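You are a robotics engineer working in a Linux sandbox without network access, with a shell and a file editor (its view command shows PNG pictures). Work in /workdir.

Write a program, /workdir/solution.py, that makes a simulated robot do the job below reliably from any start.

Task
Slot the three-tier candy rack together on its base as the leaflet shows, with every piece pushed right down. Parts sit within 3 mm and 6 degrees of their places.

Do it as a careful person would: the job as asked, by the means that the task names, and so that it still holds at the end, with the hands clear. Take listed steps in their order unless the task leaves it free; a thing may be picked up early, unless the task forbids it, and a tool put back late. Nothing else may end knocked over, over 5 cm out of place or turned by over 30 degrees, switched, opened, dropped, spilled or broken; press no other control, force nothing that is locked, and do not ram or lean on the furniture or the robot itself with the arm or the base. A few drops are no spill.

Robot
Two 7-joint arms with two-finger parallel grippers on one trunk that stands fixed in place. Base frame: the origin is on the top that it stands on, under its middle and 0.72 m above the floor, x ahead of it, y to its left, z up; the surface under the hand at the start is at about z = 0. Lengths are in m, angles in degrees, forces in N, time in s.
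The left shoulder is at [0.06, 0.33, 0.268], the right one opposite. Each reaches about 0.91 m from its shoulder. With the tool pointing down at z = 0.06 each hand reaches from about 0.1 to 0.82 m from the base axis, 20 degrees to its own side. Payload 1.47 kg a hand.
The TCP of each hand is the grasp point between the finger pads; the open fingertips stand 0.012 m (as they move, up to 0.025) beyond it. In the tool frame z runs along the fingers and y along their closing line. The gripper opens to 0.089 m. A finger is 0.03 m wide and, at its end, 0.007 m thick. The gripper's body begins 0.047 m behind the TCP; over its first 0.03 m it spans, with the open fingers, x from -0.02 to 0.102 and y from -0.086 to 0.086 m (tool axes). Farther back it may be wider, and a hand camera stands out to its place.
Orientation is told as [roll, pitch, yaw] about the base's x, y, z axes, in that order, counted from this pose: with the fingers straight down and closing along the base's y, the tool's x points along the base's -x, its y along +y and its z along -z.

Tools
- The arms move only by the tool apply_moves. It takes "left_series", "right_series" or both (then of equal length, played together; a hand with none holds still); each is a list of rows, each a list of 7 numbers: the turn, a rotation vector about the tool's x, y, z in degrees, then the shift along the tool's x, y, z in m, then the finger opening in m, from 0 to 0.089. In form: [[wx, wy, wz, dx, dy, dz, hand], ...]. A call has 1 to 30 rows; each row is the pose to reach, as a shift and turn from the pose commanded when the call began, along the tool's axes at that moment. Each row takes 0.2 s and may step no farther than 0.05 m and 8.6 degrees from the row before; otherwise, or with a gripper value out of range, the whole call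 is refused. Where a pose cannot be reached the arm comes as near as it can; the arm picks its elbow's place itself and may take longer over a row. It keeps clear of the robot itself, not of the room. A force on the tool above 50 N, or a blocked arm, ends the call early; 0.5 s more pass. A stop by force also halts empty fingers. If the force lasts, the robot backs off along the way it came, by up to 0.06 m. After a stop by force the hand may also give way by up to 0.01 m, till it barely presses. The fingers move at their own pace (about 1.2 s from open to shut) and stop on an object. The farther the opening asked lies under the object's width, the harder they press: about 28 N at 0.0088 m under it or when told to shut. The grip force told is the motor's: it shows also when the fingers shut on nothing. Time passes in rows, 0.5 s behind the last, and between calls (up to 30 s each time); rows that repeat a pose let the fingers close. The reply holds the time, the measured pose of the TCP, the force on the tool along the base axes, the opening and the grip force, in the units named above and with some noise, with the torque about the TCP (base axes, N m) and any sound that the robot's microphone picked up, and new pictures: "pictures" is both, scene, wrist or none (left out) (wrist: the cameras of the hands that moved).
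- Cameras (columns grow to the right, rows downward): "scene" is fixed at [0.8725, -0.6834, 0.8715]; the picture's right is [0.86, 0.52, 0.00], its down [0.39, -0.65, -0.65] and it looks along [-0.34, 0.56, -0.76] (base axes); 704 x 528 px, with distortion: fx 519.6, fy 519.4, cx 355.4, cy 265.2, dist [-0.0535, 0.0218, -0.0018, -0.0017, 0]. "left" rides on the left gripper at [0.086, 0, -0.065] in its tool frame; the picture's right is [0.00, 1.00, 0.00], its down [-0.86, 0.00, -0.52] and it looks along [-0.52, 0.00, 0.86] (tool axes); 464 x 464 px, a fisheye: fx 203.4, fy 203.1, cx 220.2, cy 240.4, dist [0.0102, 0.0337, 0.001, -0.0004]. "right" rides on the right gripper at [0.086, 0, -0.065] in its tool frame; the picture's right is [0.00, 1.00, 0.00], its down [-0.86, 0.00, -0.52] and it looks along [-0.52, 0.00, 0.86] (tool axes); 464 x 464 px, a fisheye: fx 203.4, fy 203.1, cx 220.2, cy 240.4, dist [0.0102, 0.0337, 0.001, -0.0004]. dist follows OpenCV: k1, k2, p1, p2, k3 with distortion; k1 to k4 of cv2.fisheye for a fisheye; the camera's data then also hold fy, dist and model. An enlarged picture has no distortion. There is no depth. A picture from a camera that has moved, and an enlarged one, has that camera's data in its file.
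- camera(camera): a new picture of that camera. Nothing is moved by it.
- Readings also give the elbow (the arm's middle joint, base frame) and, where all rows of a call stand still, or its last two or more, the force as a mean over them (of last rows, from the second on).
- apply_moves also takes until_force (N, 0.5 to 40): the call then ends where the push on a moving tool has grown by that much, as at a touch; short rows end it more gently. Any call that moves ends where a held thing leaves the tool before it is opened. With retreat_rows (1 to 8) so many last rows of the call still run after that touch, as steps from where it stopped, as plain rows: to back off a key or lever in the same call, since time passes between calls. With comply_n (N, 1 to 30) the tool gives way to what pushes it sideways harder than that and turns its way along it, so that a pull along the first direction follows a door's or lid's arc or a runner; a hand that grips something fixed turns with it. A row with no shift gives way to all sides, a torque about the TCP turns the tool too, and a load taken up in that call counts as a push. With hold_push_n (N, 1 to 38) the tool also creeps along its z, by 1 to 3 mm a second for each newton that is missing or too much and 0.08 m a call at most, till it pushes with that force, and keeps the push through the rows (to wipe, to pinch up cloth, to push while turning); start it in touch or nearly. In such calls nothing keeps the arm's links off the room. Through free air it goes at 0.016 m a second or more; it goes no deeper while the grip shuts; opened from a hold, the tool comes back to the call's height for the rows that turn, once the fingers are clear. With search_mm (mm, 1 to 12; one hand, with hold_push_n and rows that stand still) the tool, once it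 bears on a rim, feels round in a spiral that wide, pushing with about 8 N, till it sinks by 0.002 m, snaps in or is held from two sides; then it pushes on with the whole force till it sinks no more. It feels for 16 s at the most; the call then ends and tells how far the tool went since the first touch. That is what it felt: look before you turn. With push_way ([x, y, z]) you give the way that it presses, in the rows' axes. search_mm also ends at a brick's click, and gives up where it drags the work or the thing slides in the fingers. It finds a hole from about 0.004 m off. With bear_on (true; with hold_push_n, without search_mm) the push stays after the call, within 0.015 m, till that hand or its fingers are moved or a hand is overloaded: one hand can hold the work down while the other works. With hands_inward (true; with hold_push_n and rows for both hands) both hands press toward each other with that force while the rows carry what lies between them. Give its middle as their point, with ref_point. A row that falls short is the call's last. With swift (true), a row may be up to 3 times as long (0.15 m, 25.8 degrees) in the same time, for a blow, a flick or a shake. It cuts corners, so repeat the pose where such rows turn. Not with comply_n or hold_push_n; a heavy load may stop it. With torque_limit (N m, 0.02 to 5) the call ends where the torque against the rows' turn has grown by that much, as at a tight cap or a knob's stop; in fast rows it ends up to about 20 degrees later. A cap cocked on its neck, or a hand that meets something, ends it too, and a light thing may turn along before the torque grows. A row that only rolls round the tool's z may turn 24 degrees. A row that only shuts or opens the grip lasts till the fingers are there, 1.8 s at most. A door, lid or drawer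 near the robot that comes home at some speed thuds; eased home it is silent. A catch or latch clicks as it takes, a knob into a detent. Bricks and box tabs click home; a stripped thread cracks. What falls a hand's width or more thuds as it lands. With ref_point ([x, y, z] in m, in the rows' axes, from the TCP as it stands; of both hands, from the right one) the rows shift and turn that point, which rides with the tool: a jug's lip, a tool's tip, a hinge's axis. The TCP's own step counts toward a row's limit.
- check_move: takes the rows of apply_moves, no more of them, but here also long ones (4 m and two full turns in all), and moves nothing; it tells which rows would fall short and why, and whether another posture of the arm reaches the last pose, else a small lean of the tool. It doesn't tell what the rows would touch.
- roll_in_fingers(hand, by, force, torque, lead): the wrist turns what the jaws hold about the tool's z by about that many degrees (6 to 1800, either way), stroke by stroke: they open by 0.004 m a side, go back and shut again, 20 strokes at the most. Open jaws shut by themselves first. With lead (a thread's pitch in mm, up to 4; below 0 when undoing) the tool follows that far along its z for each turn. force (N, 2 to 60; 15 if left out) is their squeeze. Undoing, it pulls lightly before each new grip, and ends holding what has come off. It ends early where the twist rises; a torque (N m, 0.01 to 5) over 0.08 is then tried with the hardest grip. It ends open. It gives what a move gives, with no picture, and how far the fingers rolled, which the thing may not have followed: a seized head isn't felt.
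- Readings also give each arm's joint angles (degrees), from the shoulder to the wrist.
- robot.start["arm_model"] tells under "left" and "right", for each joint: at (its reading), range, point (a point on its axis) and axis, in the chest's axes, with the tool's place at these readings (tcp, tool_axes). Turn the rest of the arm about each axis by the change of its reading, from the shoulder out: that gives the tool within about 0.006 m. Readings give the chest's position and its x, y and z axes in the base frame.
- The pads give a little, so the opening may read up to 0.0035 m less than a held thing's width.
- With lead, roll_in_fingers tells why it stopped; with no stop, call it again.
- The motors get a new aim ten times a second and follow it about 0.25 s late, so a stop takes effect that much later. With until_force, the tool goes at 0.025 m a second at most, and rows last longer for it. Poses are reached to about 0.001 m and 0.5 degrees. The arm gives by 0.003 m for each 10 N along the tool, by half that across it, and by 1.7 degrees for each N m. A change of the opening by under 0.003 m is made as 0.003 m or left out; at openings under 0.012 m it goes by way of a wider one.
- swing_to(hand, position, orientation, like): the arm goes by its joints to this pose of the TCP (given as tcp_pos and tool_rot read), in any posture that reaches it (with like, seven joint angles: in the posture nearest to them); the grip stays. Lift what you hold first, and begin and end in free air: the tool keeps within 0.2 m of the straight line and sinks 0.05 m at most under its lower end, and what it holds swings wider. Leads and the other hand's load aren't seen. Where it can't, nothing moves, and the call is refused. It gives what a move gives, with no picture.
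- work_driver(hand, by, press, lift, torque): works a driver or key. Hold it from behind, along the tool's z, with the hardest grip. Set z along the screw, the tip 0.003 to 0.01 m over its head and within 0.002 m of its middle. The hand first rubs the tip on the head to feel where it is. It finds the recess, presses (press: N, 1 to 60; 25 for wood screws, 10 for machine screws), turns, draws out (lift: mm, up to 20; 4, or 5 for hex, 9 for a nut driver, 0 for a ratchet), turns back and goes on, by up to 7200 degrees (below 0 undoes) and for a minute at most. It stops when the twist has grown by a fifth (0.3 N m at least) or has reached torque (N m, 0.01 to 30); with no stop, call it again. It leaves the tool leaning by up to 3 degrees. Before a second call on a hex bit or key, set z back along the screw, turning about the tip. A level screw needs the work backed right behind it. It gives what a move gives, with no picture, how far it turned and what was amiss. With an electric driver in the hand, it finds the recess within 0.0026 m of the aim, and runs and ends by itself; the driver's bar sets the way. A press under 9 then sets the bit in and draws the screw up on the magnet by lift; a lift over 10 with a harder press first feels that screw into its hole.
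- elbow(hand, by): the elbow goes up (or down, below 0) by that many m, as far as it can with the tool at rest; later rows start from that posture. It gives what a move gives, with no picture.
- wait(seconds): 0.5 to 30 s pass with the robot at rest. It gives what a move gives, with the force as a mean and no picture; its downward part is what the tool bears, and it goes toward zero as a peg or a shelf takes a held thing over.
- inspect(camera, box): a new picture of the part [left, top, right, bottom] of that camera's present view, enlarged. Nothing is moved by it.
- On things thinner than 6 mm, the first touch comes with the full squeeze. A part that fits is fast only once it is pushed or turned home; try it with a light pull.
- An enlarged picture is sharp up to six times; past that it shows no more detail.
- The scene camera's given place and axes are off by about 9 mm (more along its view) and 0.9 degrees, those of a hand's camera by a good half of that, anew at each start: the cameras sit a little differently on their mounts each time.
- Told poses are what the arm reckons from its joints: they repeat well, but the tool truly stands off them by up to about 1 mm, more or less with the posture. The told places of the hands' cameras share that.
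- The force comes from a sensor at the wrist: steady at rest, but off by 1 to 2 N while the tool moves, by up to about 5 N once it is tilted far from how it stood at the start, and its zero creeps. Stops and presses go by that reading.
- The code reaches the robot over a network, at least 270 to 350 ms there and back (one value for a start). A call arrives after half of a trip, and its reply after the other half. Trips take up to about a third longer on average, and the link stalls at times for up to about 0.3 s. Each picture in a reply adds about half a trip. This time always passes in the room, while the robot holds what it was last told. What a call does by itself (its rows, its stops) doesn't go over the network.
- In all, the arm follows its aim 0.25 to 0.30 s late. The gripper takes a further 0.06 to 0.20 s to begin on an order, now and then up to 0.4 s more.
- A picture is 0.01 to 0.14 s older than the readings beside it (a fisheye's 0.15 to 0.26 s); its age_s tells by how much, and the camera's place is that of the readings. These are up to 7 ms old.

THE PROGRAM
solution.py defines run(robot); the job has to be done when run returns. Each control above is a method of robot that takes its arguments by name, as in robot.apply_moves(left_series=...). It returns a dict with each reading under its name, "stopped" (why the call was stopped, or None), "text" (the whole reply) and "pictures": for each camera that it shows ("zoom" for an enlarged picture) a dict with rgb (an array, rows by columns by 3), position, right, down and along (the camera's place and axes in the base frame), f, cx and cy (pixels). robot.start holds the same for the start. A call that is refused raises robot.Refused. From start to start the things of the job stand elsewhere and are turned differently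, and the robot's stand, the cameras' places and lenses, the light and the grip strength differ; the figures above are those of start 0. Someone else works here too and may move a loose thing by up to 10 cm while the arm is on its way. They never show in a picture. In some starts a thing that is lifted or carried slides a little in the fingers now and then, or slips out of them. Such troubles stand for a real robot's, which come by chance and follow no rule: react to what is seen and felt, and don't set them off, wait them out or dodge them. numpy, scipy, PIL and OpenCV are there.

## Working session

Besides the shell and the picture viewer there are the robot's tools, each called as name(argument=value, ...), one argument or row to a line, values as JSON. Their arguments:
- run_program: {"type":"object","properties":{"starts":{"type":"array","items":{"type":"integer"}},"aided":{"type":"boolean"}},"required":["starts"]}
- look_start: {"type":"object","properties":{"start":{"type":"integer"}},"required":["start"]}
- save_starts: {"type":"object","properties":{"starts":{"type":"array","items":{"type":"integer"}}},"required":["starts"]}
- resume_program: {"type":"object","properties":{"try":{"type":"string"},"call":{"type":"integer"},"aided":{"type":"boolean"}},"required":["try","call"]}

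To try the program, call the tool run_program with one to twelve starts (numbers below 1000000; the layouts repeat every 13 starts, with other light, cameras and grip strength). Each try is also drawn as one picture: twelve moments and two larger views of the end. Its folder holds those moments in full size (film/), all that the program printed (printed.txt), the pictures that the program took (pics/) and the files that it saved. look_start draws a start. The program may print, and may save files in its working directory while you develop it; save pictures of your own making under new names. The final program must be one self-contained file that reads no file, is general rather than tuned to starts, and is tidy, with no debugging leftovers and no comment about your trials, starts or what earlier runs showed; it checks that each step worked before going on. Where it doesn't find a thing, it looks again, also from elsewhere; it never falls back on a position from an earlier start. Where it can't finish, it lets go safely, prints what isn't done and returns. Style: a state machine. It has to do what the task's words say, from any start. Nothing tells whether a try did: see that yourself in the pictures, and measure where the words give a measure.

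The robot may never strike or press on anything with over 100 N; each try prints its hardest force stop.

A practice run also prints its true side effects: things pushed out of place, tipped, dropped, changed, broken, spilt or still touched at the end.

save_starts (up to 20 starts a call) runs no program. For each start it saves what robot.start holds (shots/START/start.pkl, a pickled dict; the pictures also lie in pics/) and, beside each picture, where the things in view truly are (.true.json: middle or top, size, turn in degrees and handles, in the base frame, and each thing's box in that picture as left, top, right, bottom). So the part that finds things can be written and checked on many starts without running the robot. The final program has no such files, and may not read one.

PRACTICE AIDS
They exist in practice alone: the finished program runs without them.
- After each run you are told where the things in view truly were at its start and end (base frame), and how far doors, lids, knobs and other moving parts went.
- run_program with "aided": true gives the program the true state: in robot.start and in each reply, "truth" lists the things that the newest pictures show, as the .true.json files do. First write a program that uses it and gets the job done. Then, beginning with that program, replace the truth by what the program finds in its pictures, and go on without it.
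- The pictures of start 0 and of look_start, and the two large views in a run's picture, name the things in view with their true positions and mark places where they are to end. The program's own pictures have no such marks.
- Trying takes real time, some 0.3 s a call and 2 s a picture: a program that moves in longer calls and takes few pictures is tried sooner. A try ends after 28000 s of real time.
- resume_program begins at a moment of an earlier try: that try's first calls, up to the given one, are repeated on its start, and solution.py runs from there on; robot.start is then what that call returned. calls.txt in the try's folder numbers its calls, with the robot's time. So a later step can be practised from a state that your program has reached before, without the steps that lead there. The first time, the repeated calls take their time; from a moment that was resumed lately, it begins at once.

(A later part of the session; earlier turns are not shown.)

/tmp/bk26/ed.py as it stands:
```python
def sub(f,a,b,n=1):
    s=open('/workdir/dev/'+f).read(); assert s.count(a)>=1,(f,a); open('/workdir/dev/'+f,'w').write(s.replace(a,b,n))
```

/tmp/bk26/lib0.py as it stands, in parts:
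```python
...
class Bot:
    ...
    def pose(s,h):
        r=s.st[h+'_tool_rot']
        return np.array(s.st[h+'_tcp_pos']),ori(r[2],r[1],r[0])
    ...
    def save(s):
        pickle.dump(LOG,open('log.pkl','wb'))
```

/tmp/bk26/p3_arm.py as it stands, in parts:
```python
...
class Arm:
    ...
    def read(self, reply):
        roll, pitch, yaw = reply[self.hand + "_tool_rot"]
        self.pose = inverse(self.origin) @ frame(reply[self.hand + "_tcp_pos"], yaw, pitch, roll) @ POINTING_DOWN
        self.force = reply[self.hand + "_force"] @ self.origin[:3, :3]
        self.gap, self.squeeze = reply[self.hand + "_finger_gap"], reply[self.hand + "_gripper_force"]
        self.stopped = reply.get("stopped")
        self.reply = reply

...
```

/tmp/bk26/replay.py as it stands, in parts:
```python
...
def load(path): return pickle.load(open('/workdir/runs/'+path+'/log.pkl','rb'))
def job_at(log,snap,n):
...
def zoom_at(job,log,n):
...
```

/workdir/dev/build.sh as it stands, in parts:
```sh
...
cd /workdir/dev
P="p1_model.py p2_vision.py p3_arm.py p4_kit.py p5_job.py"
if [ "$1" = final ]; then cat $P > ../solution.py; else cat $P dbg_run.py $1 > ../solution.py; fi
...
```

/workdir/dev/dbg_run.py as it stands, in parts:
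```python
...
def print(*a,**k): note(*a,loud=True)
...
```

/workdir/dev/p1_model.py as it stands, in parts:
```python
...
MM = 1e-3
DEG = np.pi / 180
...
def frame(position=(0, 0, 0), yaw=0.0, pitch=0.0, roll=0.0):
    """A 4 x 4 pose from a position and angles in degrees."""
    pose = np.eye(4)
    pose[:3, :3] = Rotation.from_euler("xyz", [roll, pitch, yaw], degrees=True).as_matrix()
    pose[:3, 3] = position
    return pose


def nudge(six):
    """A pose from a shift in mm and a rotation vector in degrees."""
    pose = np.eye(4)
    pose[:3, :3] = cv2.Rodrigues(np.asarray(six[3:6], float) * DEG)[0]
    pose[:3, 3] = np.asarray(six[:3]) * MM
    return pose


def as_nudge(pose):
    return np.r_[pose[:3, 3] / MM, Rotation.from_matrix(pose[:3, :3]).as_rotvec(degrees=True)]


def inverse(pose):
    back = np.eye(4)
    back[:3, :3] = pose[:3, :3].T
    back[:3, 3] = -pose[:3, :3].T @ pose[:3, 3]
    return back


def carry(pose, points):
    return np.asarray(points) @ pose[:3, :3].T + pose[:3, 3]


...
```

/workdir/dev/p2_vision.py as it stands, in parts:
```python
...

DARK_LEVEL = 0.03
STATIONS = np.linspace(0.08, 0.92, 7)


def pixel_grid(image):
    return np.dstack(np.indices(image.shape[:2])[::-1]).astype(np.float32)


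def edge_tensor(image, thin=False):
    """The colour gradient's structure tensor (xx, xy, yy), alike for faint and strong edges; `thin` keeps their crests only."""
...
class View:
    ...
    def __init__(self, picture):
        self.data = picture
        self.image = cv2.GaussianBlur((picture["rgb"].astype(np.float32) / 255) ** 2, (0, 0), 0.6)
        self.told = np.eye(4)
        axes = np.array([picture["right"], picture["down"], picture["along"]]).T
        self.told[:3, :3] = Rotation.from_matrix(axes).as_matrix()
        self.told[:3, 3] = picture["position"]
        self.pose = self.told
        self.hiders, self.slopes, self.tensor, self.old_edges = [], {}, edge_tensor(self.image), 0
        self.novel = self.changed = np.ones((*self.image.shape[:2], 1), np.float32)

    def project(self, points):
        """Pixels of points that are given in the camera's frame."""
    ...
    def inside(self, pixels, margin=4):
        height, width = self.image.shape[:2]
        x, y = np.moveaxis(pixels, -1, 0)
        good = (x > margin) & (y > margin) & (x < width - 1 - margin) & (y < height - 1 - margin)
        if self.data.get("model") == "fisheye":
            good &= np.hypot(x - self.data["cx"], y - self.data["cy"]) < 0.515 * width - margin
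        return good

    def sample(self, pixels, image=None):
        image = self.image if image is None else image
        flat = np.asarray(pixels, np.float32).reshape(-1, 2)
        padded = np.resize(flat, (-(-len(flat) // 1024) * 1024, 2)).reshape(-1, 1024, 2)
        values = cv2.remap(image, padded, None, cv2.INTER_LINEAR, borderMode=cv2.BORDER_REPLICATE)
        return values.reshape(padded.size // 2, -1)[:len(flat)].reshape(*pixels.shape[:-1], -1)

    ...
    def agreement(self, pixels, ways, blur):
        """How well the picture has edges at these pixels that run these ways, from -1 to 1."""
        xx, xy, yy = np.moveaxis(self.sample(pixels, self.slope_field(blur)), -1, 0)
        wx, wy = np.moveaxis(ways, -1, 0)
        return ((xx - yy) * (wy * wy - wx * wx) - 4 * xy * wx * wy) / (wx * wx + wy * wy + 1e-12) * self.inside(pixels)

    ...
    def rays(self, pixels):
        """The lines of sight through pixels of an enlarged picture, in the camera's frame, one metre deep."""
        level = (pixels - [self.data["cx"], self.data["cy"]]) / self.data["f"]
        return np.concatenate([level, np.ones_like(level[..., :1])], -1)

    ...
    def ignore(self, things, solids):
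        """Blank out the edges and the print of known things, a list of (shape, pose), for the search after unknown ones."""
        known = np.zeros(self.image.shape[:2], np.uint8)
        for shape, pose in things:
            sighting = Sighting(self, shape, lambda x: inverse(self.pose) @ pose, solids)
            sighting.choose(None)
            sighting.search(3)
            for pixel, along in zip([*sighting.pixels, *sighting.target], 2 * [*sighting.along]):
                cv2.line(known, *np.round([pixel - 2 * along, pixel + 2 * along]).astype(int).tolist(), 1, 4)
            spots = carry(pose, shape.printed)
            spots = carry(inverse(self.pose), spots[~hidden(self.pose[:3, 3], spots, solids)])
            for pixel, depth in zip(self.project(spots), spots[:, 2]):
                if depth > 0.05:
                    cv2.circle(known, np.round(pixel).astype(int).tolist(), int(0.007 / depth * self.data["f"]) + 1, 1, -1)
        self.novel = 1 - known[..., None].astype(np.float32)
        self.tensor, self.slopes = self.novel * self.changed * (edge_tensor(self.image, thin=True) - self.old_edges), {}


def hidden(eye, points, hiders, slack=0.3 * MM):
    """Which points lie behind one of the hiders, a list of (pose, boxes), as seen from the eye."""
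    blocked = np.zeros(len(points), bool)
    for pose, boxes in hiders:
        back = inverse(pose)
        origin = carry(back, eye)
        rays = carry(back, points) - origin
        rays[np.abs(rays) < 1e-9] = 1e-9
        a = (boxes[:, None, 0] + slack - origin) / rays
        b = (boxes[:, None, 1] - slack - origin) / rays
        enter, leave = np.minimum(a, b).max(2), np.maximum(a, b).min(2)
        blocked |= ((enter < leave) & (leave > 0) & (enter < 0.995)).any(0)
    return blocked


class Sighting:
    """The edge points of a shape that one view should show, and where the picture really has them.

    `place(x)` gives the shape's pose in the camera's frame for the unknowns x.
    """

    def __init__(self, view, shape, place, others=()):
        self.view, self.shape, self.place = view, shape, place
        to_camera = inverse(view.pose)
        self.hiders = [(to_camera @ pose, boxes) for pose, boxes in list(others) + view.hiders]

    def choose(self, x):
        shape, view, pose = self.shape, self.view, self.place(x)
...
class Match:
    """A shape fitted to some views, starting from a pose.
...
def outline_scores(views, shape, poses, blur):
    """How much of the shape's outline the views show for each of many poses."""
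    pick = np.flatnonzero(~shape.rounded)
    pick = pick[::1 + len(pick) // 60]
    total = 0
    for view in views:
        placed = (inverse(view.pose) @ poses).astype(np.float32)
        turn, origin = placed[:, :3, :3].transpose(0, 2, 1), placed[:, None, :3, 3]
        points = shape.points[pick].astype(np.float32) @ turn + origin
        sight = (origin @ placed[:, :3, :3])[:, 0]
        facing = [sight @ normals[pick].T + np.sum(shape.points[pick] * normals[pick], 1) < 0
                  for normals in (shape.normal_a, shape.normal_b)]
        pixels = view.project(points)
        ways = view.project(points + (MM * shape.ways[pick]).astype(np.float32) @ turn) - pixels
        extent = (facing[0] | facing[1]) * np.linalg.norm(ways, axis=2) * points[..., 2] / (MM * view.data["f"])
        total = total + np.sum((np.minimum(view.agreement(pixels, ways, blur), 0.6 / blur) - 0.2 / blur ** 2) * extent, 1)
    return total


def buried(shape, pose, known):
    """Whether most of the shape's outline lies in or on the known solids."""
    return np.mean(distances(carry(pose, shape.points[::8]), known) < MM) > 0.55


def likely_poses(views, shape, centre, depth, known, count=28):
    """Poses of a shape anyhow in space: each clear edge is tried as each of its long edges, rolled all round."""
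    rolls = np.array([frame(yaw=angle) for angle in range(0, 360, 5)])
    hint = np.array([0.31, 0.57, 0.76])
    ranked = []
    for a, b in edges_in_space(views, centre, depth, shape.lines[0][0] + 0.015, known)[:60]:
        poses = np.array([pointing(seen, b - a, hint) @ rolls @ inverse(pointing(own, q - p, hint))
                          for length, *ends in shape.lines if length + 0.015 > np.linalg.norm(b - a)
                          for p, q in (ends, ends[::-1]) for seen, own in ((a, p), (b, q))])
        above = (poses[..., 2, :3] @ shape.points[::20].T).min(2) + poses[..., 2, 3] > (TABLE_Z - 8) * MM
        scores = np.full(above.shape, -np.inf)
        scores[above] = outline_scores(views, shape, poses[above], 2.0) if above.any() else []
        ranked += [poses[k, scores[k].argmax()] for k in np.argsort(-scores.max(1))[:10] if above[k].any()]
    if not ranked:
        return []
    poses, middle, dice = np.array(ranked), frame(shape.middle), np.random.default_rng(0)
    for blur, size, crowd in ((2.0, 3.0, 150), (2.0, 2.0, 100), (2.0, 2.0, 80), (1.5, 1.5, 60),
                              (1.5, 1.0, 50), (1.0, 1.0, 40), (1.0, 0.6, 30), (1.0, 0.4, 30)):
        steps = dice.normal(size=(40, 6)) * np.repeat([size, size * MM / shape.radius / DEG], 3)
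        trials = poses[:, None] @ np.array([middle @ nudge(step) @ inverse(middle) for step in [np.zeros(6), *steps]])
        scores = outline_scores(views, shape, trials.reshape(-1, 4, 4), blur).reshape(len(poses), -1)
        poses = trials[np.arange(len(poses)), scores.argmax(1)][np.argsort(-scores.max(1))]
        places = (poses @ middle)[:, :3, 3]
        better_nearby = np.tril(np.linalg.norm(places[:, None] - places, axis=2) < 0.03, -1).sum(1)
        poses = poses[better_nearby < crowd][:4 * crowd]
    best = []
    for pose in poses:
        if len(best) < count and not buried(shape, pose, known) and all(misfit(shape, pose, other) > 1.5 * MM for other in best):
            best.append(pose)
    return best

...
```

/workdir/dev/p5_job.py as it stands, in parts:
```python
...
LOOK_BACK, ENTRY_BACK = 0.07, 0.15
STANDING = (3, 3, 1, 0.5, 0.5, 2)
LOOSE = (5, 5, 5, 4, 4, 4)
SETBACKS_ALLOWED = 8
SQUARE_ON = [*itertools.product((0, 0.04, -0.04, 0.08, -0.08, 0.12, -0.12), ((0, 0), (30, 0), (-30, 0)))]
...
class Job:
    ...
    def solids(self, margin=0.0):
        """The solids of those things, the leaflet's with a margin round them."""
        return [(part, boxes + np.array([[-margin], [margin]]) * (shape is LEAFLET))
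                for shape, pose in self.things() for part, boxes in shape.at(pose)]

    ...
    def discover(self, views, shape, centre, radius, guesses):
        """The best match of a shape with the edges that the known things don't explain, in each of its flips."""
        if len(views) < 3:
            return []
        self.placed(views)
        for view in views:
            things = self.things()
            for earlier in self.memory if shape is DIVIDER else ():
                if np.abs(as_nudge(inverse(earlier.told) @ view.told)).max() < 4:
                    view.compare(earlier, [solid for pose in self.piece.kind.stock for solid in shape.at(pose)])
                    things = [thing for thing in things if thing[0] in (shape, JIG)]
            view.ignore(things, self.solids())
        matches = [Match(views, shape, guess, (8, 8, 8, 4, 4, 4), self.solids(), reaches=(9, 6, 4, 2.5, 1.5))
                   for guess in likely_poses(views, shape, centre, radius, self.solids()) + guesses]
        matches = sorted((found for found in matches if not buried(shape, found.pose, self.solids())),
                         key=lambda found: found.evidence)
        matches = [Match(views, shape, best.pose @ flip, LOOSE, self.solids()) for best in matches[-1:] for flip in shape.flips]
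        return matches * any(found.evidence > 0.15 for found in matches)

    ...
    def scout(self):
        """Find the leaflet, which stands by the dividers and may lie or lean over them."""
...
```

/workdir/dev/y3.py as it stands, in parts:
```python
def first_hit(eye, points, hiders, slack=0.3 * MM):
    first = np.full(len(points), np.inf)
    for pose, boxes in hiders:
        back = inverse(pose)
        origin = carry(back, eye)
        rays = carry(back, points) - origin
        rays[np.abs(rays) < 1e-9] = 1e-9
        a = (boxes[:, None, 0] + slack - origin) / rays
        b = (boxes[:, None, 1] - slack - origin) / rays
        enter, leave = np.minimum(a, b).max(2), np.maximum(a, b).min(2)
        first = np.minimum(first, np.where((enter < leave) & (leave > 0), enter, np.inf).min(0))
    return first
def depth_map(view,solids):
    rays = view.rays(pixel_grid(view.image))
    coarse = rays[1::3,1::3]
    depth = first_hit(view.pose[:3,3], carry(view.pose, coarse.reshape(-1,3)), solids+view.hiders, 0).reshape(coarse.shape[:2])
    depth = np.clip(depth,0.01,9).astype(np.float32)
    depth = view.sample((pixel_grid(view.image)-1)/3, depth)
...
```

```bash
cd /workdir/dev; cp -r /workdir/dev/p*.py /tmp/bk26/ 2>/dev/null; mkdir -p v27; cp p[1-5]_*.py v27/; python - <<'EOF'
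exec(open('ed.py').read())
f='p2_vision.py'
sub(f,'''        self.novel = self.changed = np.ones((*self.image.shape[:2], 1), np.float32)
''','''        self.novel = self.changed = np.ones((*self.image.shape[:2], 1), np.float32)
        self.depth, self.surface = FAR * self.novel, None
''')
sub(f,'DARK_LEVEL = 0.03\n','DARK_LEVEL = 0.03\nFAR = 9.0\n')
sub(f,'''        self.tensor, self.slopes = self.novel * self.changed * (edge_tensor(self.image, thin=True) - self.old_edges), {}


def hidden(eye, points, hiders, slack=0.3 * MM):
    """Which points lie behind one of the hiders, a list of (pose, boxes), as seen from the eye."""
    blocked = np.zeros(len(points), bool)
''','''        self.tensor, self.slopes = self.novel * self.changed * (edge_tensor(self.image, thin=True) - self.old_edges), {}

    def sound(self, solids):
        """Work out where each pixel's line of sight meets the known solids."""
        pixels = pixel_grid(self.image)
        coarse = self.rays(pixels[1::3, 1::3])
        depth = first_hit(self.pose[:3, 3], carry(self.pose, coarse.reshape(-1, 3)), solids + self.hiders, slack=0)
        depth = self.sample((pixels - 1) / 3, np.float32(np.clip(depth, 0.01, FAR).reshape(coarse.shape[:2])))
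        self.surface = carry(self.pose, self.rays(pixels) * depth)
        self.depth = cv2.dilate(depth, np.ones((7, 7)))[..., None]

    def shows(self, points, pixels):
        """Which points, given in the camera's frame and with their pixels, are in the picture and before the known solids."""
        return self.inside(pixels) & (points[..., 2] > 0.05) & (points[..., 2] < self.sample(pixels, self.depth)[..., 0] + 2 * MM)

    def flatten(self, others):
        """Take out the grain, print and shadows on the known solids, which the other views show at the same places."""
        marks, count = 0, 0
        for other in others:
            points = carry(inverse(other.pose), self.surface)
            pixels = other.project(points)
            shown = other.shows(points, pixels)[..., None]
            marks, count = marks + shown * edge_tensor(other.sample(pixels), thin=True), count + shown
        self.tensor, self.slopes = np.float32(self.tensor - self.novel * self.changed * marks / np.maximum(count, 1)), {}


def first_hit(eye, points, hiders, slack=0.3 * MM):
    """For each point, the part of the way from the eye at which it meets one of the hiders, a list of (pose, boxes)."""
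    first = np.full(len(points), np.inf)
''')
sub(f,'''        blocked |= ((enter < leave) & (leave > 0) & (enter < 0.995)).any(0)
    return blocked
''','''        first = np.minimum(first, np.where((enter < leave) & (leave > 0), enter, np.inf).min(0))
    return first


def hidden(eye, points, hiders):
    return first_hit(eye, points, hiders) < 0.995
''')
sub(f,'''        extent = (facing[0] | facing[1]) * np.linalg.norm(ways, axis=2) * points[..., 2] / (MM * view.data["f"])
        total = total + np.sum((np.minimum(view.agreement(pixels, ways, blur), 0.6 / blur) - 0.2 / blur ** 2) * extent, 1)
''','''        shown = (facing[0] | facing[1]) & view.shows(points, pixels)
        extent = shown * np.linalg.norm(ways, axis=2) * points[..., 2] / (MM * view.data["f"])
        expected = 0.2 / blur ** 2 * view.sample(pixels, view.novel)[..., 0]
        total = total + np.sum((np.minimum(view.agreement(pixels, ways, blur), 0.6 / blur) - expected) * extent, 1)
''')
sub(f,'known, count=28):','known, count=20):')
sub(f,'''    poses, middle, dice = np.array(ranked), frame(shape.middle), np.random.default_rng(0)
''','''    poses, dice = np.array(ranked), np.random.default_rng(0)
''')
sub(f,'''        steps = dice.normal(size=(40, 6)) * np.repeat([size, size * MM / shape.radius / DEG], 3)
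        trials = poses[:, None] @ np.array([middle @ nudge(step) @ inverse(middle) for step in [np.zeros(6), *steps]])
''','''        trials = poses[:, None] @ np.array([np.eye(4), *jolts(shape, size, 40, dice)])
''')
sub(f,'places = (poses @ middle)[:, :3, 3]','places = (poses @ frame(shape.middle))[:, :3, 3]')
sub(f,'''def likely_poses(''','''def jolts(shape, size, count, dice):
    """Random shifts and turns about the shape's middle that move its outline by about `size` mm."""
    steps = dice.normal(size=(count, 6)) * np.repeat([size, size * MM / shape.radius / DEG], 3)
    return [frame(shape.middle) @ nudge(step) @ frame(-shape.middle) for step in steps]


def likely_poses(''')
s=open(f).read()
s+='''

def best_match(views, shape, centre, depth, known, guesses):
    """The match of a shape that the unexplained edges bear out best, be it flat on the known solids or raised above them."""
    def worth(found):
        return -np.inf if buried(shape, found.pose, known) else found.evidence

    for view in views:
        view.sound(known)
    lying = likely_poses(views, shape, centre, depth, known)
    for view in views:
        view.flatten([other for other in views if other is not view])
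    raised = likely_poses(views, shape, centre, depth, known)
    best = max((Match(views, shape, guess, (8, 8, 8, 4, 4, 4), known, reaches=(9, 6, 4, 2.5, 1.5))
                for guess in lying + raised + guesses), key=worth, default=None)
    for jolt in jolts(shape, 3.5, 24, np.random.default_rng(0)) if best else ():
        best = max(best, Match(views, shape, best.pose @ jolt, LOOSE, known), key=worth)
    return best if best and worth(best) > -np.inf else None
'''
s=s.replace('FAR = 9.0\n','FAR = 9.0\nSTANDING, LOOSE = (3, 3, 1, 0.5, 0.5, 2), (5, 5, 5, 4, 4, 4)\n')
open(f,'w').write(s)
f='p5_job.py'
sub(f,'STANDING = (3, 3, 1, 0.5, 0.5, 2)\nLOOSE = (5, 5, 5, 4, 4, 4)\n','')
sub(f,'''        matches = [Match(views, shape, guess, (8, 8, 8, 4, 4, 4), self.solids(), reaches=(9, 6, 4, 2.5, 1.5))
                   for guess in likely_poses(views, shape, centre, radius, self.solids()) + guesses]
        matches = sorted((found for found in matches if not buried(shape, found.pose, self.solids())),
                         key=lambda found: found.evidence)
        matches = [Match(views, shape, best.pose @ flip, LOOSE, self.solids()) for best in matches[-1:] for flip in shape.flips]
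''','''        best = best_match(views, shape, centre, radius, self.solids(), guesses)
        matches = [Match(views, shape, best.pose @ flip, LOOSE, self.solids()) for flip in shape.flips if best]
''')
EOF
cat > t22.py <<'EOF'
import os; os.environ['OMP_NUM_THREADS']='1'; os.environ['OPENBLAS_NUM_THREADS']='1'
exec(open('replay.py').read())
cv2.setNumThreads(1)
def one(run):
    log,states,ms=load(run); out=[]
    for st in [s for s in states if s['name']=='scout'][:int(os.environ.get('N',3))]:
        job=job_at(log,st['before'],st['n0']-1)
        views=[zoom_at(job,log,n) for n in range(st['n0'],st['n1']) if log[n][0]=='inspect']
        job.look_at=lambda *a,**k:views; t0=time.time(); evs=[]; d0=job.discover
        def disc(*a):
            r=d0(*a); evs.extend(round(float(m.evidence),2) for m in r); return r
        job.discover=disc
        job.scout(); L=job.leaflet; old=st['leaf'][0]
        out.append('%s n%d %s %s vs run: %s t %.0f'%(run,st['n0'],L.lost or ((L.pose[:3,3]/MM).round().tolist(),Rotation.from_matrix(L.pose[:3,:3]).as_euler('xyz',degrees=True).round().tolist()),evs,None if L.lost or old is None else as_nudge(inverse(old)@L.pose).round(1).tolist(),time.time()-t0))
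    return '\n'.join(out)
if __name__=='__main__':
    from multiprocessing import Pool
    with Pool(2) as pool:
        for r in pool.imap(one,[os.path.basename(p) for pat in sys.argv[1:] for p in sorted(glob.glob('/workdir/runs/'+pat)) if os.path.exists(p+'/log.pkl')]): print(r,flush=True)
EOF
ls /workdir/runs | tr '\n' ' ' | tail -c 900; timeout 560 python t22.py '027_*' '026_*'
```

```text
8_start23 018_start24 018_start25 018_start26 019_start27 019_start28 019_start34 019_start35 020_start27 020_start28 020_start29 020_start30 020_start31 020_start32 020_start47 020_start48 021_start33 021_start36 021_start37 021_start38 021_start60 021_start61 021_start73 022_start39 022_start40 022_start41 022_start42 022_start43 022_start44 022_start45 022_start46 022_start49 022_start50 022_start51 022_start52 023_start43 023_start44 023_start45 023_start46 023_start49 023_start50 023_start53 023_start54 023_start55 023_start56 023_start57 023_start58 024_start100 024_start101 024_start102 024_start103 024_start104 024_start105 024_start106 024_start107 024_start108 024_start109 025_start106 025_start109 026_start106 026_start109 026_start110 026_start111 026_start112 026_start114 027_start120 027_start121 027_start122 027_start123 027_start124 027_start125 027_start126 027_start127 027_start120 n21 ([-287.0, 331.0, 106.0], [-30.0, -0.0, 88.0]) [0.44, -0.22, 0.33, -0.11] vs run: [-0.2, 0.0, 0.6, -0.0, 0.0, 0.0] t 46
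027_start121 n21 ([-285.0, 346.0, 105.0], [-30.0, -0.0, 90.0]) [0.58, -0.37, 0.4, -0.11] vs run: [-0.3, 1.5, 0.6, 0.2, -0.0, 0.0] t 40
027_start122 n21 ([-277.0, 358.0, 104.0], [-30.0, -0.0, 91.0]) [0.7, 0.01, 0.55, -0.06] vs run: [1.1, -0.1, 0.3, -0.1, -0.1, -0.2] t 47
027_start123 n20 ([-321.0, 353.0, 104.0], [-30.0, -0.0, 79.0]) [0.53, 0.15, 0.49, -0.21] vs run: [-0.8, 1.0, 1.5, 0.1, 0.0, 0.0] t 63
027_start124 n21 ([-338.0, 346.0, 105.0], [-30.0, -0.0, 88.0]) [0.63, 0.05, 0.7, 0.0] vs run: [1.2, 0.2, 1.8, 0.1, 0.0, 0.0] t 53
027_start125 n21 ([-270.0, 404.0, 84.0], [-120.0, -0.0, -163.0]) [0.56, 0.05, 0.58, -0.04] vs run: [-1.3, 1.2, -1.2, -0.3, 0.1, -0.1] t 50
027_start125 n44 ([-433.0, 380.0, 67.0], [-129.0, 0.0, -161.0]) [0.73, -0.05, 0.78, -0.33] vs run: [-0.9, -4.4, 4.6, -1.3, -0.0, 0.3] t 58
027_start125 n637 ([-271.0, 409.0, 86.0], [-119.0, -0.0, -162.0]) [0.87, -0.01, 0.9, -0.19] vs run: [-1.8, 0.7, -0.3, -0.1, 0.1, -0.1] t 70
027_start126 n21 ([-145.0, 520.0, 220.0], [-34.0, 34.0, -98.0]) [0.63, -0.23, 0.12, -0.13] vs run: [-1.9, 0.5, -0.0, 0.1, 0.1, -0.0] t 56
027_start126 n45 ([-375.0, 494.0, 204.0], [-30.0, 37.0, -97.0]) [0.98, 0.19, 0.08, 0.17] vs run: [0.0, -0.0, 0.0, -0.0, 0.0, -0.0] t 71
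027_start126 n582 ([-375.0, 494.0, 204.0], [-30.0, 37.0, -97.0]) [0.82, 0.08, -0.01, 0.1] vs run: [-0.1, 0.2, -0.9, 0.1, -0.0, -0.0] t 76
026_start106 n21 ([-305.0, 348.0, 104.0], [-30.0, 0.0, 91.0]) [0.65, 0.1, 0.67, 0.02] vs run: [0.8, -3.7, 0.2, -0.8, 0.0, 0.2] t 67
026_start109 n20 ([-277.0, 359.0, 101.0], [-29.0, -0.0, 91.0]) [0.7, 0.12, 0.59, 0.04] vs run: [1.2, -1.0, -0.7, -0.3, -0.0, -0.1] t 61
026_start110 n21 ([-318.0, 353.0, 104.0], [-30.0, 0.0, 79.0]) [0.6, 0.13, 0.64, -0.13] vs run: [0.3, -3.0, -0.3, -1.3, 0.1, 0.4] t 62
026_start111 n19 ([-335.0, 345.0, 106.0], [-30.0, -0.0, 88.0]) [0.7, 0.13, 0.66, 0.03] vs run: [-0.3, -3.1, 1.0, -1.1, 0.1, 0.3] t 62
```

```bash
cd /workdir/runs/027_start126; grep -n -i "leaflet\|scout\|shift" notes.txt | grep -v "match\|placed" | cut -c1-220; ls film; cd /workdir/dev; cat t28.py; grep -l "shift leaflet" /workdir/runs/*/notes.txt | while read f; do echo $f $(grep -c "shift leaflet" $f) $(grep -c "^leaflet:" $f) $(grep "^leaflet:" $f | sort | uniq -c | tr '\n' ';'); done
```

```text
5:21 scout  78.2 leaflet [-145.6  518.7  219.5] [-34.  34. -98.] cpu 19.6
8:33 find leaflet 105.3 l [-144.3  516.8  221.5] [-35.  34. -98.] loose true-est [ 1.5  3.4 -2. ] tilt 34 grip 44 w3 direct cpu 3.9
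10:37 approach leaflet 110.0 l [-144.3  516.7  221.5] [-35.  34. -98.] loose true-est [ 1.5  3.4 -2. ] tilt 34 grip 44 w3 direct cpu 0.3
11:39 grasp leaflet 116.7 at [-21.6 170.6 101.1  -0.3  -0.2  -0.2] F [-2.8 -0.2 -1.6] true-est [ 1.3  3.4 -1.8] tilt 34 cpu 0.0
12:41 shift leaflet 132.7  cpu 0.1
13:45 scout leaflet 150.2 leaflet [-375.4  493.7  204.5] [-30.  37. -97.] cpu 20.8
14:59 choose leaflet 150.2  cpu 0.0
320:579 find leaflet 1428.7 l [-375.4  493.7  204.5] [-30.  37. -97.] LOST true-est [ 2.8  2.3 -1.2] tilt 37 grip 44 w3 direct cpu 0.9
321:   REFUSED swing_to scout leaflet it found no way there; nothing moved
322:582 scout leaflet 1446.0 leaflet [-374.8  493.4  205. ] [-30.  37. -97.] cpu 24.5
323:595 choose leaflet 1446.0  cpu 0.0
325:595 find leaflet 1476.6 l [-374.6  493.2  205.2] [-30.  37. -97.] loose true-est [ 2.   2.8 -1.9] tilt 37 grip 44 w3 direct cpu 1.6
327:599 approach leaflet 1480.2 l [-374.2  493.   205.5] [-30.  37. -97.] loose true-est [ 1.6  3.  -2.2] tilt 37 grip 44 w3 direct cpu 0.4
328:601 grasp leaflet 1486.9 at [  53.3 -195.4 -107.8    3.4    2.1    1.9] F [-1.8 -0.9 -1.5] true-est [ 0.6  2.7 -3.2] tilt 37 cpu 0.0
329:603 shift leaflet 1501.0 at [-17.9 -26.5  22.8  -1.1   0.6  -0.3] F [-5.  -3.9 -1.7] true-est [-59.8 -15.3  -7.6] tilt 34 cpu 0.1
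330:leaflet: it slipped out of the fingers
331:605 recover leaflet 1506.2  cpu 0.0
332:608 choose leaflet 1506.2  cpu 0.0
334:608 find leaflet 1515.4 l [-155.9  514.5  250.8] [-36.  36. -99.] LOST true-est [-136.1  -55.9  -58.8] tilt 30 grip 44 w3 direct cpu 2.6
335:613 scout leaflet 1533.3 leaflet [-295.3  454.   191.3] [-30.  30. -90.] cpu 27.1
336:626 choose leaflet 1533.3  cpu 0.0
338:626 find leaflet 1566.7 l [-295.2  454.   191.2] [-30.  30. -90.] loose true-est [ 3.1  2.7 -1. ] tilt 30 grip 44 w3 direct cpu 2.3
340:630 approach leaflet 1570.8 l [-293.3  452.7  193.2] [-31.  30. -90.] loose true-est [ 1.2  4.1 -2.8] tilt 30 grip 44 w3 direct cpu 0.4
341:632 grasp leaflet 1577.1 at [  84.4 -127.7  -54.5   -0.3   -7.1    3.1] F [-2.  -1.6 -1.5] true-est [ 0.5  3.1 -3.6] tilt 30 cpu 0.0
342:634 shift leaflet 1584.1 at [  6.2 -65.4   9.   -1.5  -1.9   0.9] F [-4.8 -3.1 -0.1] true-est [-39.5  -8.6 -15.9] tilt 29 cpu 0.1
343:leaflet: it slipped out of the fingers
344:635 recover leaflet 1589.4  cpu 0.0
345:638 choose leaflet 1589.4  cpu 0.0
347:638 find leaflet 1597.9 l [-199.3  494.6  248.7] [-34.  34. -96.] loose true-est [-14.3 -25.8 -37.4] tilt 25 grip 44 w3 direct cpu 3.9
349:643 approach leaflet 1602.7 l [-200.6  495.9  248.5] [-34.  34. -96.] loose true-est [-12.9 -27.1 -37.2] tilt 25 grip 44 w3 direct cpu 0.2
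350:645 grasp leaflet 1608.9 at [  7.7 -65.9   6.   -0.6  -1.4   1.1] F [-3.  -1.1 -2.2] true-est [-11.9 -28.5 -38.6] tilt 25 cpu 0.0
351:647 shift leaflet 1616.9  cpu 0.1
352:650 scout leaflet 1643.0 leaflet [-175.4  468.5  209.8] [-30.  25. -91.] cpu 27.9
353:664 choose leaflet 1643.0  cpu 0.0
355:664 find leaflet 1678.2 l [-175.   468.5  210.1] [-31.  25. -91.] loose true-est [3.1 1.3 0.3] tilt 25 grip 44 w3 direct cpu 5.5
357:668 approach leaflet 1684.0 l [-173.2  466.3  213.1] [-31.  25. -91.] loose true-est [ 1.3  3.5 -2.7] tilt 25 grip 44 w3 direct cpu 0.5
358:670 grasp leaflet 1690.6 at [ 49.  -31.   11.3  -0.  -10.8   0. ] F [-1.9 -1.8 -1.5] true-est [ 0.9  2.8 -3.5] tilt 25 cpu 0.0
359:672 shift leaflet 1703.0  cpu 0.1
360:676 scout leaflet 1721.8 leaflet [-188.6  432.   124.9] [-27.  -5. -77.] cpu 26.9
361:690 choose leaflet 1721.8  cpu 0.0
363:690 find leaflet 1757.4 l [-187.9  431.8  125.8] [-28.  -5. -77.] loose true-est [ 2.3  0.7 -0.4] tilt 6 grip 28 w3 direct cpu 62.5
365:694 approach leaflet 1790.4 l [-187.7  431.7  126.4] [-28.  -5. -77.] loose true-est [ 2.1  0.9 -1. ] tilt 6 grip 28 w3 direct cpu 0.6
366:696 grasp leaflet 1796.8 at [127.8  -9.8 -36.5   0.9 -43.9  -2.7] F [-2.5 -1.1 -1.1] true-est [ 1.4  1.5 -1.5] tilt 6 cpu 0.0
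367:698 shift leaflet 1806.0  cpu 0.1
368:701 scout leaflet 1824.2 leaflet [-165.1  438.1  126.1] [-30.  -6. -85.] cpu 26.0
369:715 choose leaflet 1824.2  cpu 0.0
371:715 find leaflet 1861.2 l [-164.4  438.   126.9] [-30.  -6. -85.] loose true-est [ 2.5  1.6 -0.7] tilt 6 grip 28 w3 direct cpu 41.4
373:719 approach leaflet 1885.2 l [-164.   437.8  128.2] [-30.  -6. -85.] loose true-est [ 2.   1.8 -1.9] tilt 6 grip 28 w3 direct cpu 0.5
374:721 grasp leaflet 1891.9 at [119.3  11.1 -26.8   0.8 -40.7 -10.8] F [-2.  -1.5 -1.4] true-est [ 0.5  1.8 -2.5] tilt 6 cpu 0.0
375:723 shift leaflet 1901.0  cpu 0.1
376:726 scout leaflet 1918.8 leaflet [-161.5  438.1  126.7] [-31.  -6. -82.] cpu 19.7
377:740 choose leaflet 1918.8  cpu 0.0
404:Not done: divider 2, divider 3, divider 4, divider 5, putting the leaflet back
00_0s.png
01_44s.png
02_117s.png
03_183s.png
04_290s.png
05_408s.png
06_638s.png
07_900s.png
08_1116s.png
09_1323s.png
10_1675s.png
11_1955s.png
exec(open('replay.py').read())
def show(run,ns):
    log,states,ms=load(run)
    for n in ns:
        name,tag,kw,r=log[n]; h=kw.get('hand') or ('left' if 'left_series' in kw else 'right')
        st=state_at(states,n); o=st['cal'][h][1]
        rows=kw.get(h+'_series')
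        print(n,name,tag,h,'rows',len(rows) if rows else '', np.round(rows[-1],3) if rows else '',{k:v for k,v in kw.items() if 'series' not in k and k not in('pictures','hand','position','orientation','like')})
        if h+'_tcp_pos' in r: print('     ->',(carry(inverse(o),r[h+'_tcp_pos'])/MM).round(1),r[h+'_tool_rot'],'F',r[h+'_force'],'q',np.round(r[h+'_joint angles']),r['stopped'],'|',' '.join(l for l in r['text'].split('\n') if ':' not in l[:22])[:160])
if __name__=='__main__': show(sys.argv[1],range(int(sys.argv[2]),int(sys.argv[3])))
/workdir/runs/019_start34/notes.txt 1 0
/workdir/runs/019_start35/notes.txt 1 0
/workdir/runs/020_start47/notes.txt 3 2 2 leaflet: it is not where it was;
/workdir/runs/020_start48/notes.txt 2 0
/workdir/runs/021_start60/notes.txt 2 0
/workdir/runs/021_start61/notes.txt 2 0
/workdir/runs/021_start73/notes.txt 2 0
/workdir/runs/026_start112/notes.txt 2 0
/workdir/runs/027_start125/notes.txt 2 0
/workdir/runs/027_start126/notes.txt 7 2 2 leaflet: it slipped out of the fingers;
```

```bash
cd /workdir/dev; python t28.py 027_start126 39 45 | cut -c1-260; python t28.py 027_start126 601 606 | cut -c1-260;  python t28.py 027_start126 632 636 | cut -c1-260; python - <<'EOF'
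from PIL import Image
import glob
fs=['/workdir/runs/027_start126/film/'+f for f in('00_0s.png','03_183s.png','10_1675s.png','11_1955s.png')]
ims=[Image.open(f) for f in fs]; w,h=ims[0].size; print(w,h)
m=Image.new('RGB',(2*w,2*h))
for k,i in enumerate(ims): m.paste(i,((k%2)*w,(k//2)*h))
m.save('/tmp/m.png')
EOF
ls /workdir/runs/ | grep -E "start(9|22|35|48|61|74|100|113|126)$"; ls /workdir/shots
```

```text
39 apply_moves grasp leaflet left rows 13 [-0.01 -0.01 -0.01 -0.   -0.    0.07  0.02] {'until_force': 7}
     -> [-85.3 303.4 236.5] [-34.7, 33.9, -143.1] F [-2.2, 1.3, -2.0] q [ 23.  30.  -1.  78. -43.  91.  76.] None | left joints allow a turn about the tool's z of: [260.0, -100.0]
40 apply_moves grasp leaflet left rows 1 [0. 0. 0. 0. 0. 0. 0.] {}
     -> [-85.  303.4 236.7] [-34.6, 34.0, -143.0] F [-2.1, 1.8, -1.6] q [ 23.  30.  -1.  78. -43.  91.  77.] None | left joints allow a turn about the tool's z of: [260.0, -100.0]
41 apply_moves shift leaflet left rows 30 [-0.15  0.01 -0.03  0.03 -0.08  0.03  0.  ] {'until_force': 15}
     -> [-163.1  328.2  271.1] [-34.6, 34.2, -142.9] F [-2.2, 0.9, -4.2] q [ 19.  17.  -3.  93. -45.  86.  74.] None | left joints allow a turn about the tool's z of: [250.0, -100.0]
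42 apply_moves shift leaflet left rows 25 [-0.23  0.01 -0.04 -0.03 -0.11  0.05  0.  ] {'until_force': 15}
     -> [-284.9  305.4  271.5] [-34.3, 34.2, -142.8] F [-2.1, 0.9, -4.4] q [ 16.  -6.  -6. 120. -48.  79.  74.] None | left joints allow a turn about the tool's z of: [250.0, -100.0]
43 apply_moves shift leaflet left rows 14 [ 0.    0.    0.   -0.03  0.03  0.04  0.  ] {'until_force': 4}
     -> [-284.4  304.5  266.7] [-34.4, 35.0, -142.9] F [-2.7, 0.1, -3.5] q [ 16.  -6.  -6. 122. -49.  78.  76.] stopped in row 4 (left hand): the force on the tool changed by as much as was asked; the commanded pose now lies on the row's line, as far along as 
44 apply_moves shift leaflet left rows 1 [0.   0.   0.   0.   0.   0.   0.02] {}
     -> [-285.2  305.4  266.2] [-34.1, 34.3, -142.7] F [-2.2, 1.5, -1.9] q [ 16.  -6.  -6. 121. -48.  78.  75.] None | left joints allow a turn about the tool's z of: [250.0, -100.0]
601 apply_moves grasp leaflet left rows 13 [ 0.04 -0.03 -0.    0.    0.    0.07  0.02] {'until_force': 7}
     -> [-322.4  277.2  214.8] [-30.5, 36.9, -142.4] F [-2.3, 0.7, -2.0] q [ 18. -15.  -9. 138. -53.  70.  83.] None | left joints allow a turn about the tool's z of: [260.0, -90.0]
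602 apply_moves grasp leaflet left rows 1 [0. 0. 0. 0. 0. 0. 0.] {}
     -> [-322.4  277.4  215. ] [-30.4, 37.0, -142.2] F [-1.9, 0.7, -1.5] q [ 18. -15.  -9. 138. -53.  70.  84.] None | left joints allow a turn about the tool's z of: [260.0, -90.0]
603 apply_moves shift leaflet left rows 30 [ 1.13 -0.71  0.63  0.05  0.05 -0.07  0.  ] {'until_force': 15}
     -> [-243.3  285.6  269.8] [-32.3, 37.0, -142.6] F [-4.1, -0.6, -1.9] q [ 20.  -3.  -5. 118. -48.  80.  80.] None | left joints allow a turn about the tool's z of: [250.0, -90.0]
604 apply_moves shift leaflet left rows 30 [ 2.12 -1.32  1.18  0.03  0.13 -0.06  0.  ] {'until_force': 15}
     -> [-97.  302.2 268.5] [-35.6, 34.6, -143.5] F [-6.3, 0.8, -1.7] q [ 24.  28.  -3.  78. -43.  93.  74.] None | left joints allow a turn about the tool's z of: [250.0, -100.0]
605 wait recover leaflet right rows   {'seconds': 1}
     -> [ 314.1 -471.   330.1] [0.2, 0.1, 145.1] F [-0.5, 0.1, -0.8] q [-36. -19.   1. 115.   0.  84.  -0.] None | 
632 apply_moves grasp leaflet left rows 12 [ 0.4   0.13  0.09 -0.    0.    0.07  0.02] {'until_force': 7}
     -> [-215.5  248.4  227.8] [-30.5, 30.0, -135.3] F [-2.4, 0.6, -1.7] q [ 25.   4.  -7. 113. -38.  84.  83.] None | left joints allow a turn about the tool's z of: [250.0, -90.0]
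633 apply_moves grasp leaflet left rows 1 [0. 0. 0. 0. 0. 0. 0.] {}
     -> [-215.2  248.2  228.1] [-30.4, 30.0, -135.2] F [-2.5, 0.3, -1.5] q [ 25.   4.  -7. 113. -38.  84.  83.] None | left joints allow a turn about the tool's z of: [250.0, -90.0]
634 apply_moves shift leaflet left rows 30 [-0.28  4.71  2.05  0.05  0.06 -0.06  0.  ] {'until_force': 15}
     -> [-132.   285.1  269.9] [-34.5, 33.3, -140.7] F [-5.6, 1.2, -0.1] q [ 26.  20.  -6.  88. -40.  92.  76.] None | left joints allow a turn about the tool's z of: [250.0, -100.0]
635 wait recover leaflet right rows   {'seconds': 1}
     -> [ 314.1 -471.   330.1] [0.2, 0.1, 145.1] F [-0.9, 0.2, -0.8] q [-36. -19.   1. 115.   0.  84.  -0.] None | 
640 400
013_start9
014_start9
017_start9
018_start22
019_start35
020_start48
021_start61
024_start100
027_start126
0
1
10
11
12
13
14
15
16
17
18
19
2
20
21
22
23
24
25
3
34
35
4
47
48
5
6
60
61
7
73
8
9
```

View /tmp/m.png

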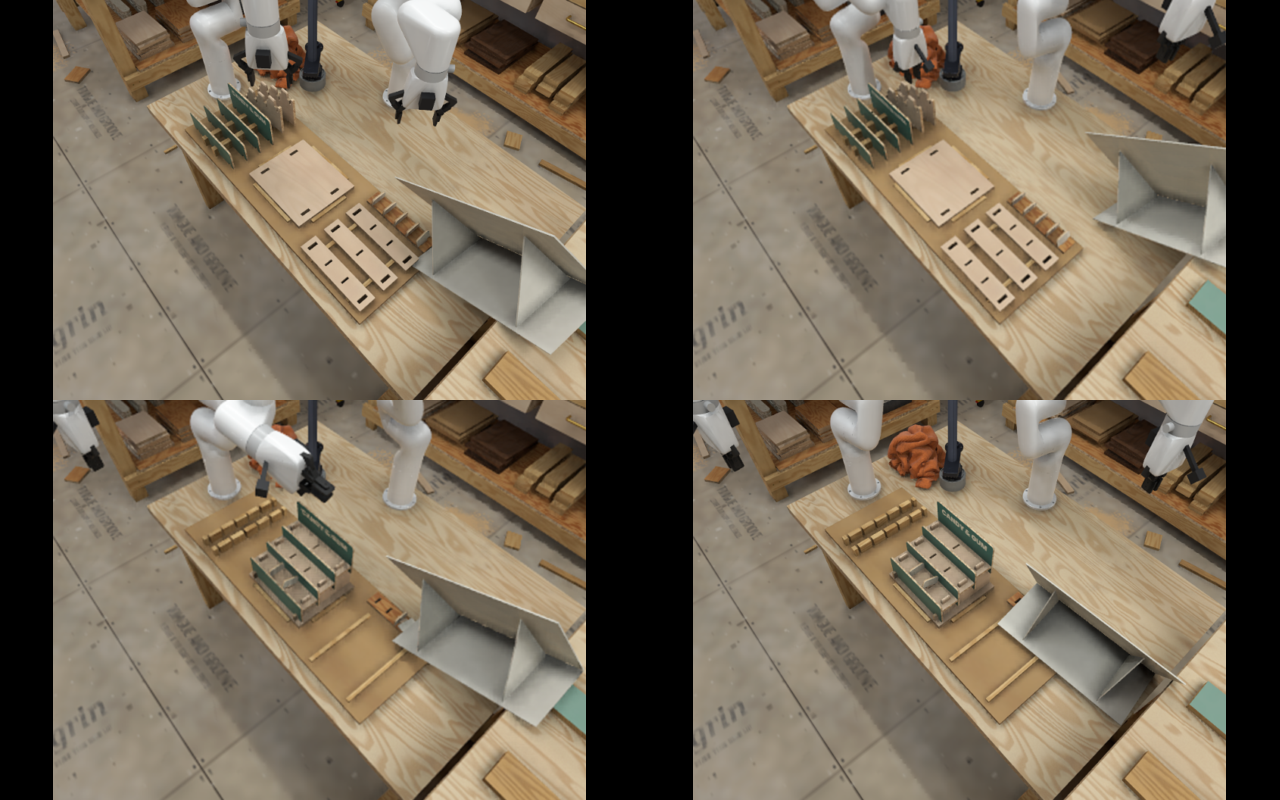

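```bash
cd /workdir/dev; for r in 020_start48 021_start61; do grep -i "shift leaflet\|scout\|find leaf\|grasp leaf" /workdir/runs/$r/notes.txt | grep -v "match\|placed" | cut -c1-200; done; python - <<'EOF'
exec(open('replay.py').read())
log,states,ms=load('027_start126')
for n in (40,41,42,43,602,603,604,633,634): 
    r=log[n][3]; print(n,r['left_finger_gap'],r['left_gripper_force'],r['left_force'],r['left_moment'],[ (t['centre'],t['yaw'],t['tilt']) for t in r.get('truth',[]) if 'leaflet' in t['name']])
print([ (t['name'],t['centre'],t['size']) for t in log[0][3]['truth'] if 'rack' not in t['name']])
EOF
```

```text
20 scout  73.1 leaflet [-145.3  519.2  220.4] [-34.  34. -98.] cpu 18.2
32 find leaflet 97.2 l [-145.3  519.2  220.4] [-34.  34. -98.] loose true-est [ 2.5  1.  -1. ] tilt 34 grip 44 w3 direct cpu 1.5
38 grasp leaflet 107.3 at [-21.9 171.4  98.    0.1  -0.   -0.1] F [ 0.4  0.5 -0. ] true-est [ 2.2  1.1 -0.8] tilt 34 cpu 0.0
40 shift leaflet 123.6  cpu 0.1
   MOVED 44 scout leaflet candy rack leaflet to [-350.4  481.7  198. ] -94 34 by 232
44 scout leaflet 140.3 leaflet [-372.4  479.9  200.2] [-30.  34. -94.] cpu 17.7
392 find leaflet 949.2 l [-371.5  479.9  202.4] [-30.  34. -93.] loose true-est [ 0.9  2.9 -4.2] tilt 34 grip 44 w3 direct cpu 1.1
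398 grasp leaflet 958.5 at [  70.4 -195.1 -101.6    1.4   -1.7    2.7] F [-0.9  0.3 -0.4] true-est [ 1.   6.1 -3.4] tilt 34 cpu 0.0
400 shift leaflet 975.6  cpu 0.1
   MOVED 404 scout leaflet candy rack leaflet to [-132.7  515.6  220. ] -94 32 by 10
404 scout leaflet 993.3 leaflet [-155.   515.1  220.9] [-32.  32. -94.] cpu 16.7
20 scout  73.5 leaflet [-145.9  518.9  221. ] [-34.  34. -98.] cpu 13.1
32 find leaflet 92.7 l [-144.6  516.6  223.4] [-34.  34. -98.] loose true-est [ 1.8  3.5 -4. ] tilt 34 grip 44 w3 direct cpu 1.3
38 grasp leaflet 102.8 at [-21.2 170.6 100.9  -0.1  -0.1  -0.1] F [-0.1 -0.2 -0. ] true-est [ 0.4  2.6 -3.6] tilt 34 cpu 0.0
40 shift leaflet 118.8  cpu 0.1
   MOVED 44 scout leaflet candy rack leaflet to [-356.1  476.   196. ] -93 33 by 238
44 scout leaflet 136.3 leaflet [-377.9  474.1  198.7] [-30.  33. -93.] cpu 15.6
335 find leaflet 862.9 l [-377.7  475.9  200.4] [-30.  33. -93.] loose true-est [ 1.4  1.1 -4.2] tilt 33 grip 44 w3 direct cpu 0.9
341 grasp leaflet 872.7 at [  74.6 -200.6 -103.8    1.3   -2.7    2.4] F [-0.3 -0.3 -0.1] true-est [ 2.1  4.4 -4.4] tilt 33 cpu 0.0
343 shift leaflet 890.8  cpu 0.1
   MOVED 347 scout leaflet candy rack leaflet to [-139.7  508.6  218. ] -92 31 by 20
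347 scout leaflet 910.0 leaflet [-162.1  507.9  219. ] [-31.  31. -92.] cpu 16.2
40 0.0032 23.5 [-2.1, 1.8, -1.6] [0.07, -0.3, -0.23] [([0.761, 0.46, 0.247], -143.0, 34)]
41 0.0032 22.9 [-2.2, 0.9, -4.2] [-0.3, 0.04, -0.28] [([0.719, 0.536, 0.268], -140.0, 31)]
42 0.0032 23.4 [-2.1, 0.9, -4.4] [-0.25, -0.01, -0.29] [([0.612, 0.608, 0.258], -138.0, 28)]
43 0.0032 23.9 [-2.7, 0.1, -3.5] [-0.13, -0.12, -0.25] [([0.611, 0.608, 0.256], -138.0, 29)]
602 0.0029 23.1 [-1.9, 0.7, -1.5] [0.14, -0.26, -0.18] [([0.581, 0.605, 0.232], -142.0, 37)]
603 0.0035 23.4 [-4.1, -0.6, -1.9] [0.41, -0.22, 0.06] [([0.618, 0.568, 0.249], -134.0, 26)]
604 0.0096 25.9 [-6.3, 0.8, -1.7] [0.5, 0.15, 0.14] [([0.696, 0.497, 0.277], -135.0, 34)]
633 0.0029 23.4 [-2.5, 0.3, -1.5] [0.08, -0.28, -0.21] [([0.612, 0.521, 0.219], -135.0, 30)]
634 0.0064 26.0 [-5.6, 1.2, -0.1] [0.33, 0.15, 0.08] [([0.671, 0.504, 0.264], -134.0, 29)]
[('lane divider', [0.537, 0.245, 0.033], [0.052, 0.006, 0.034]), ('lane divider', [0.57, 0.278, 0.033], [0.052, 0.006, 0.034]), ('lane divider', [0.603, 0.31, 0.033], [0.052, 0.006, 0.034]), ('lane divider', [0.636, 0.342, 0.033], [0.052, 0.006, 0.034]), ('lane divider', [0.665, 0.37, 0.036], [0.052, 0.006, 0.034])]
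```

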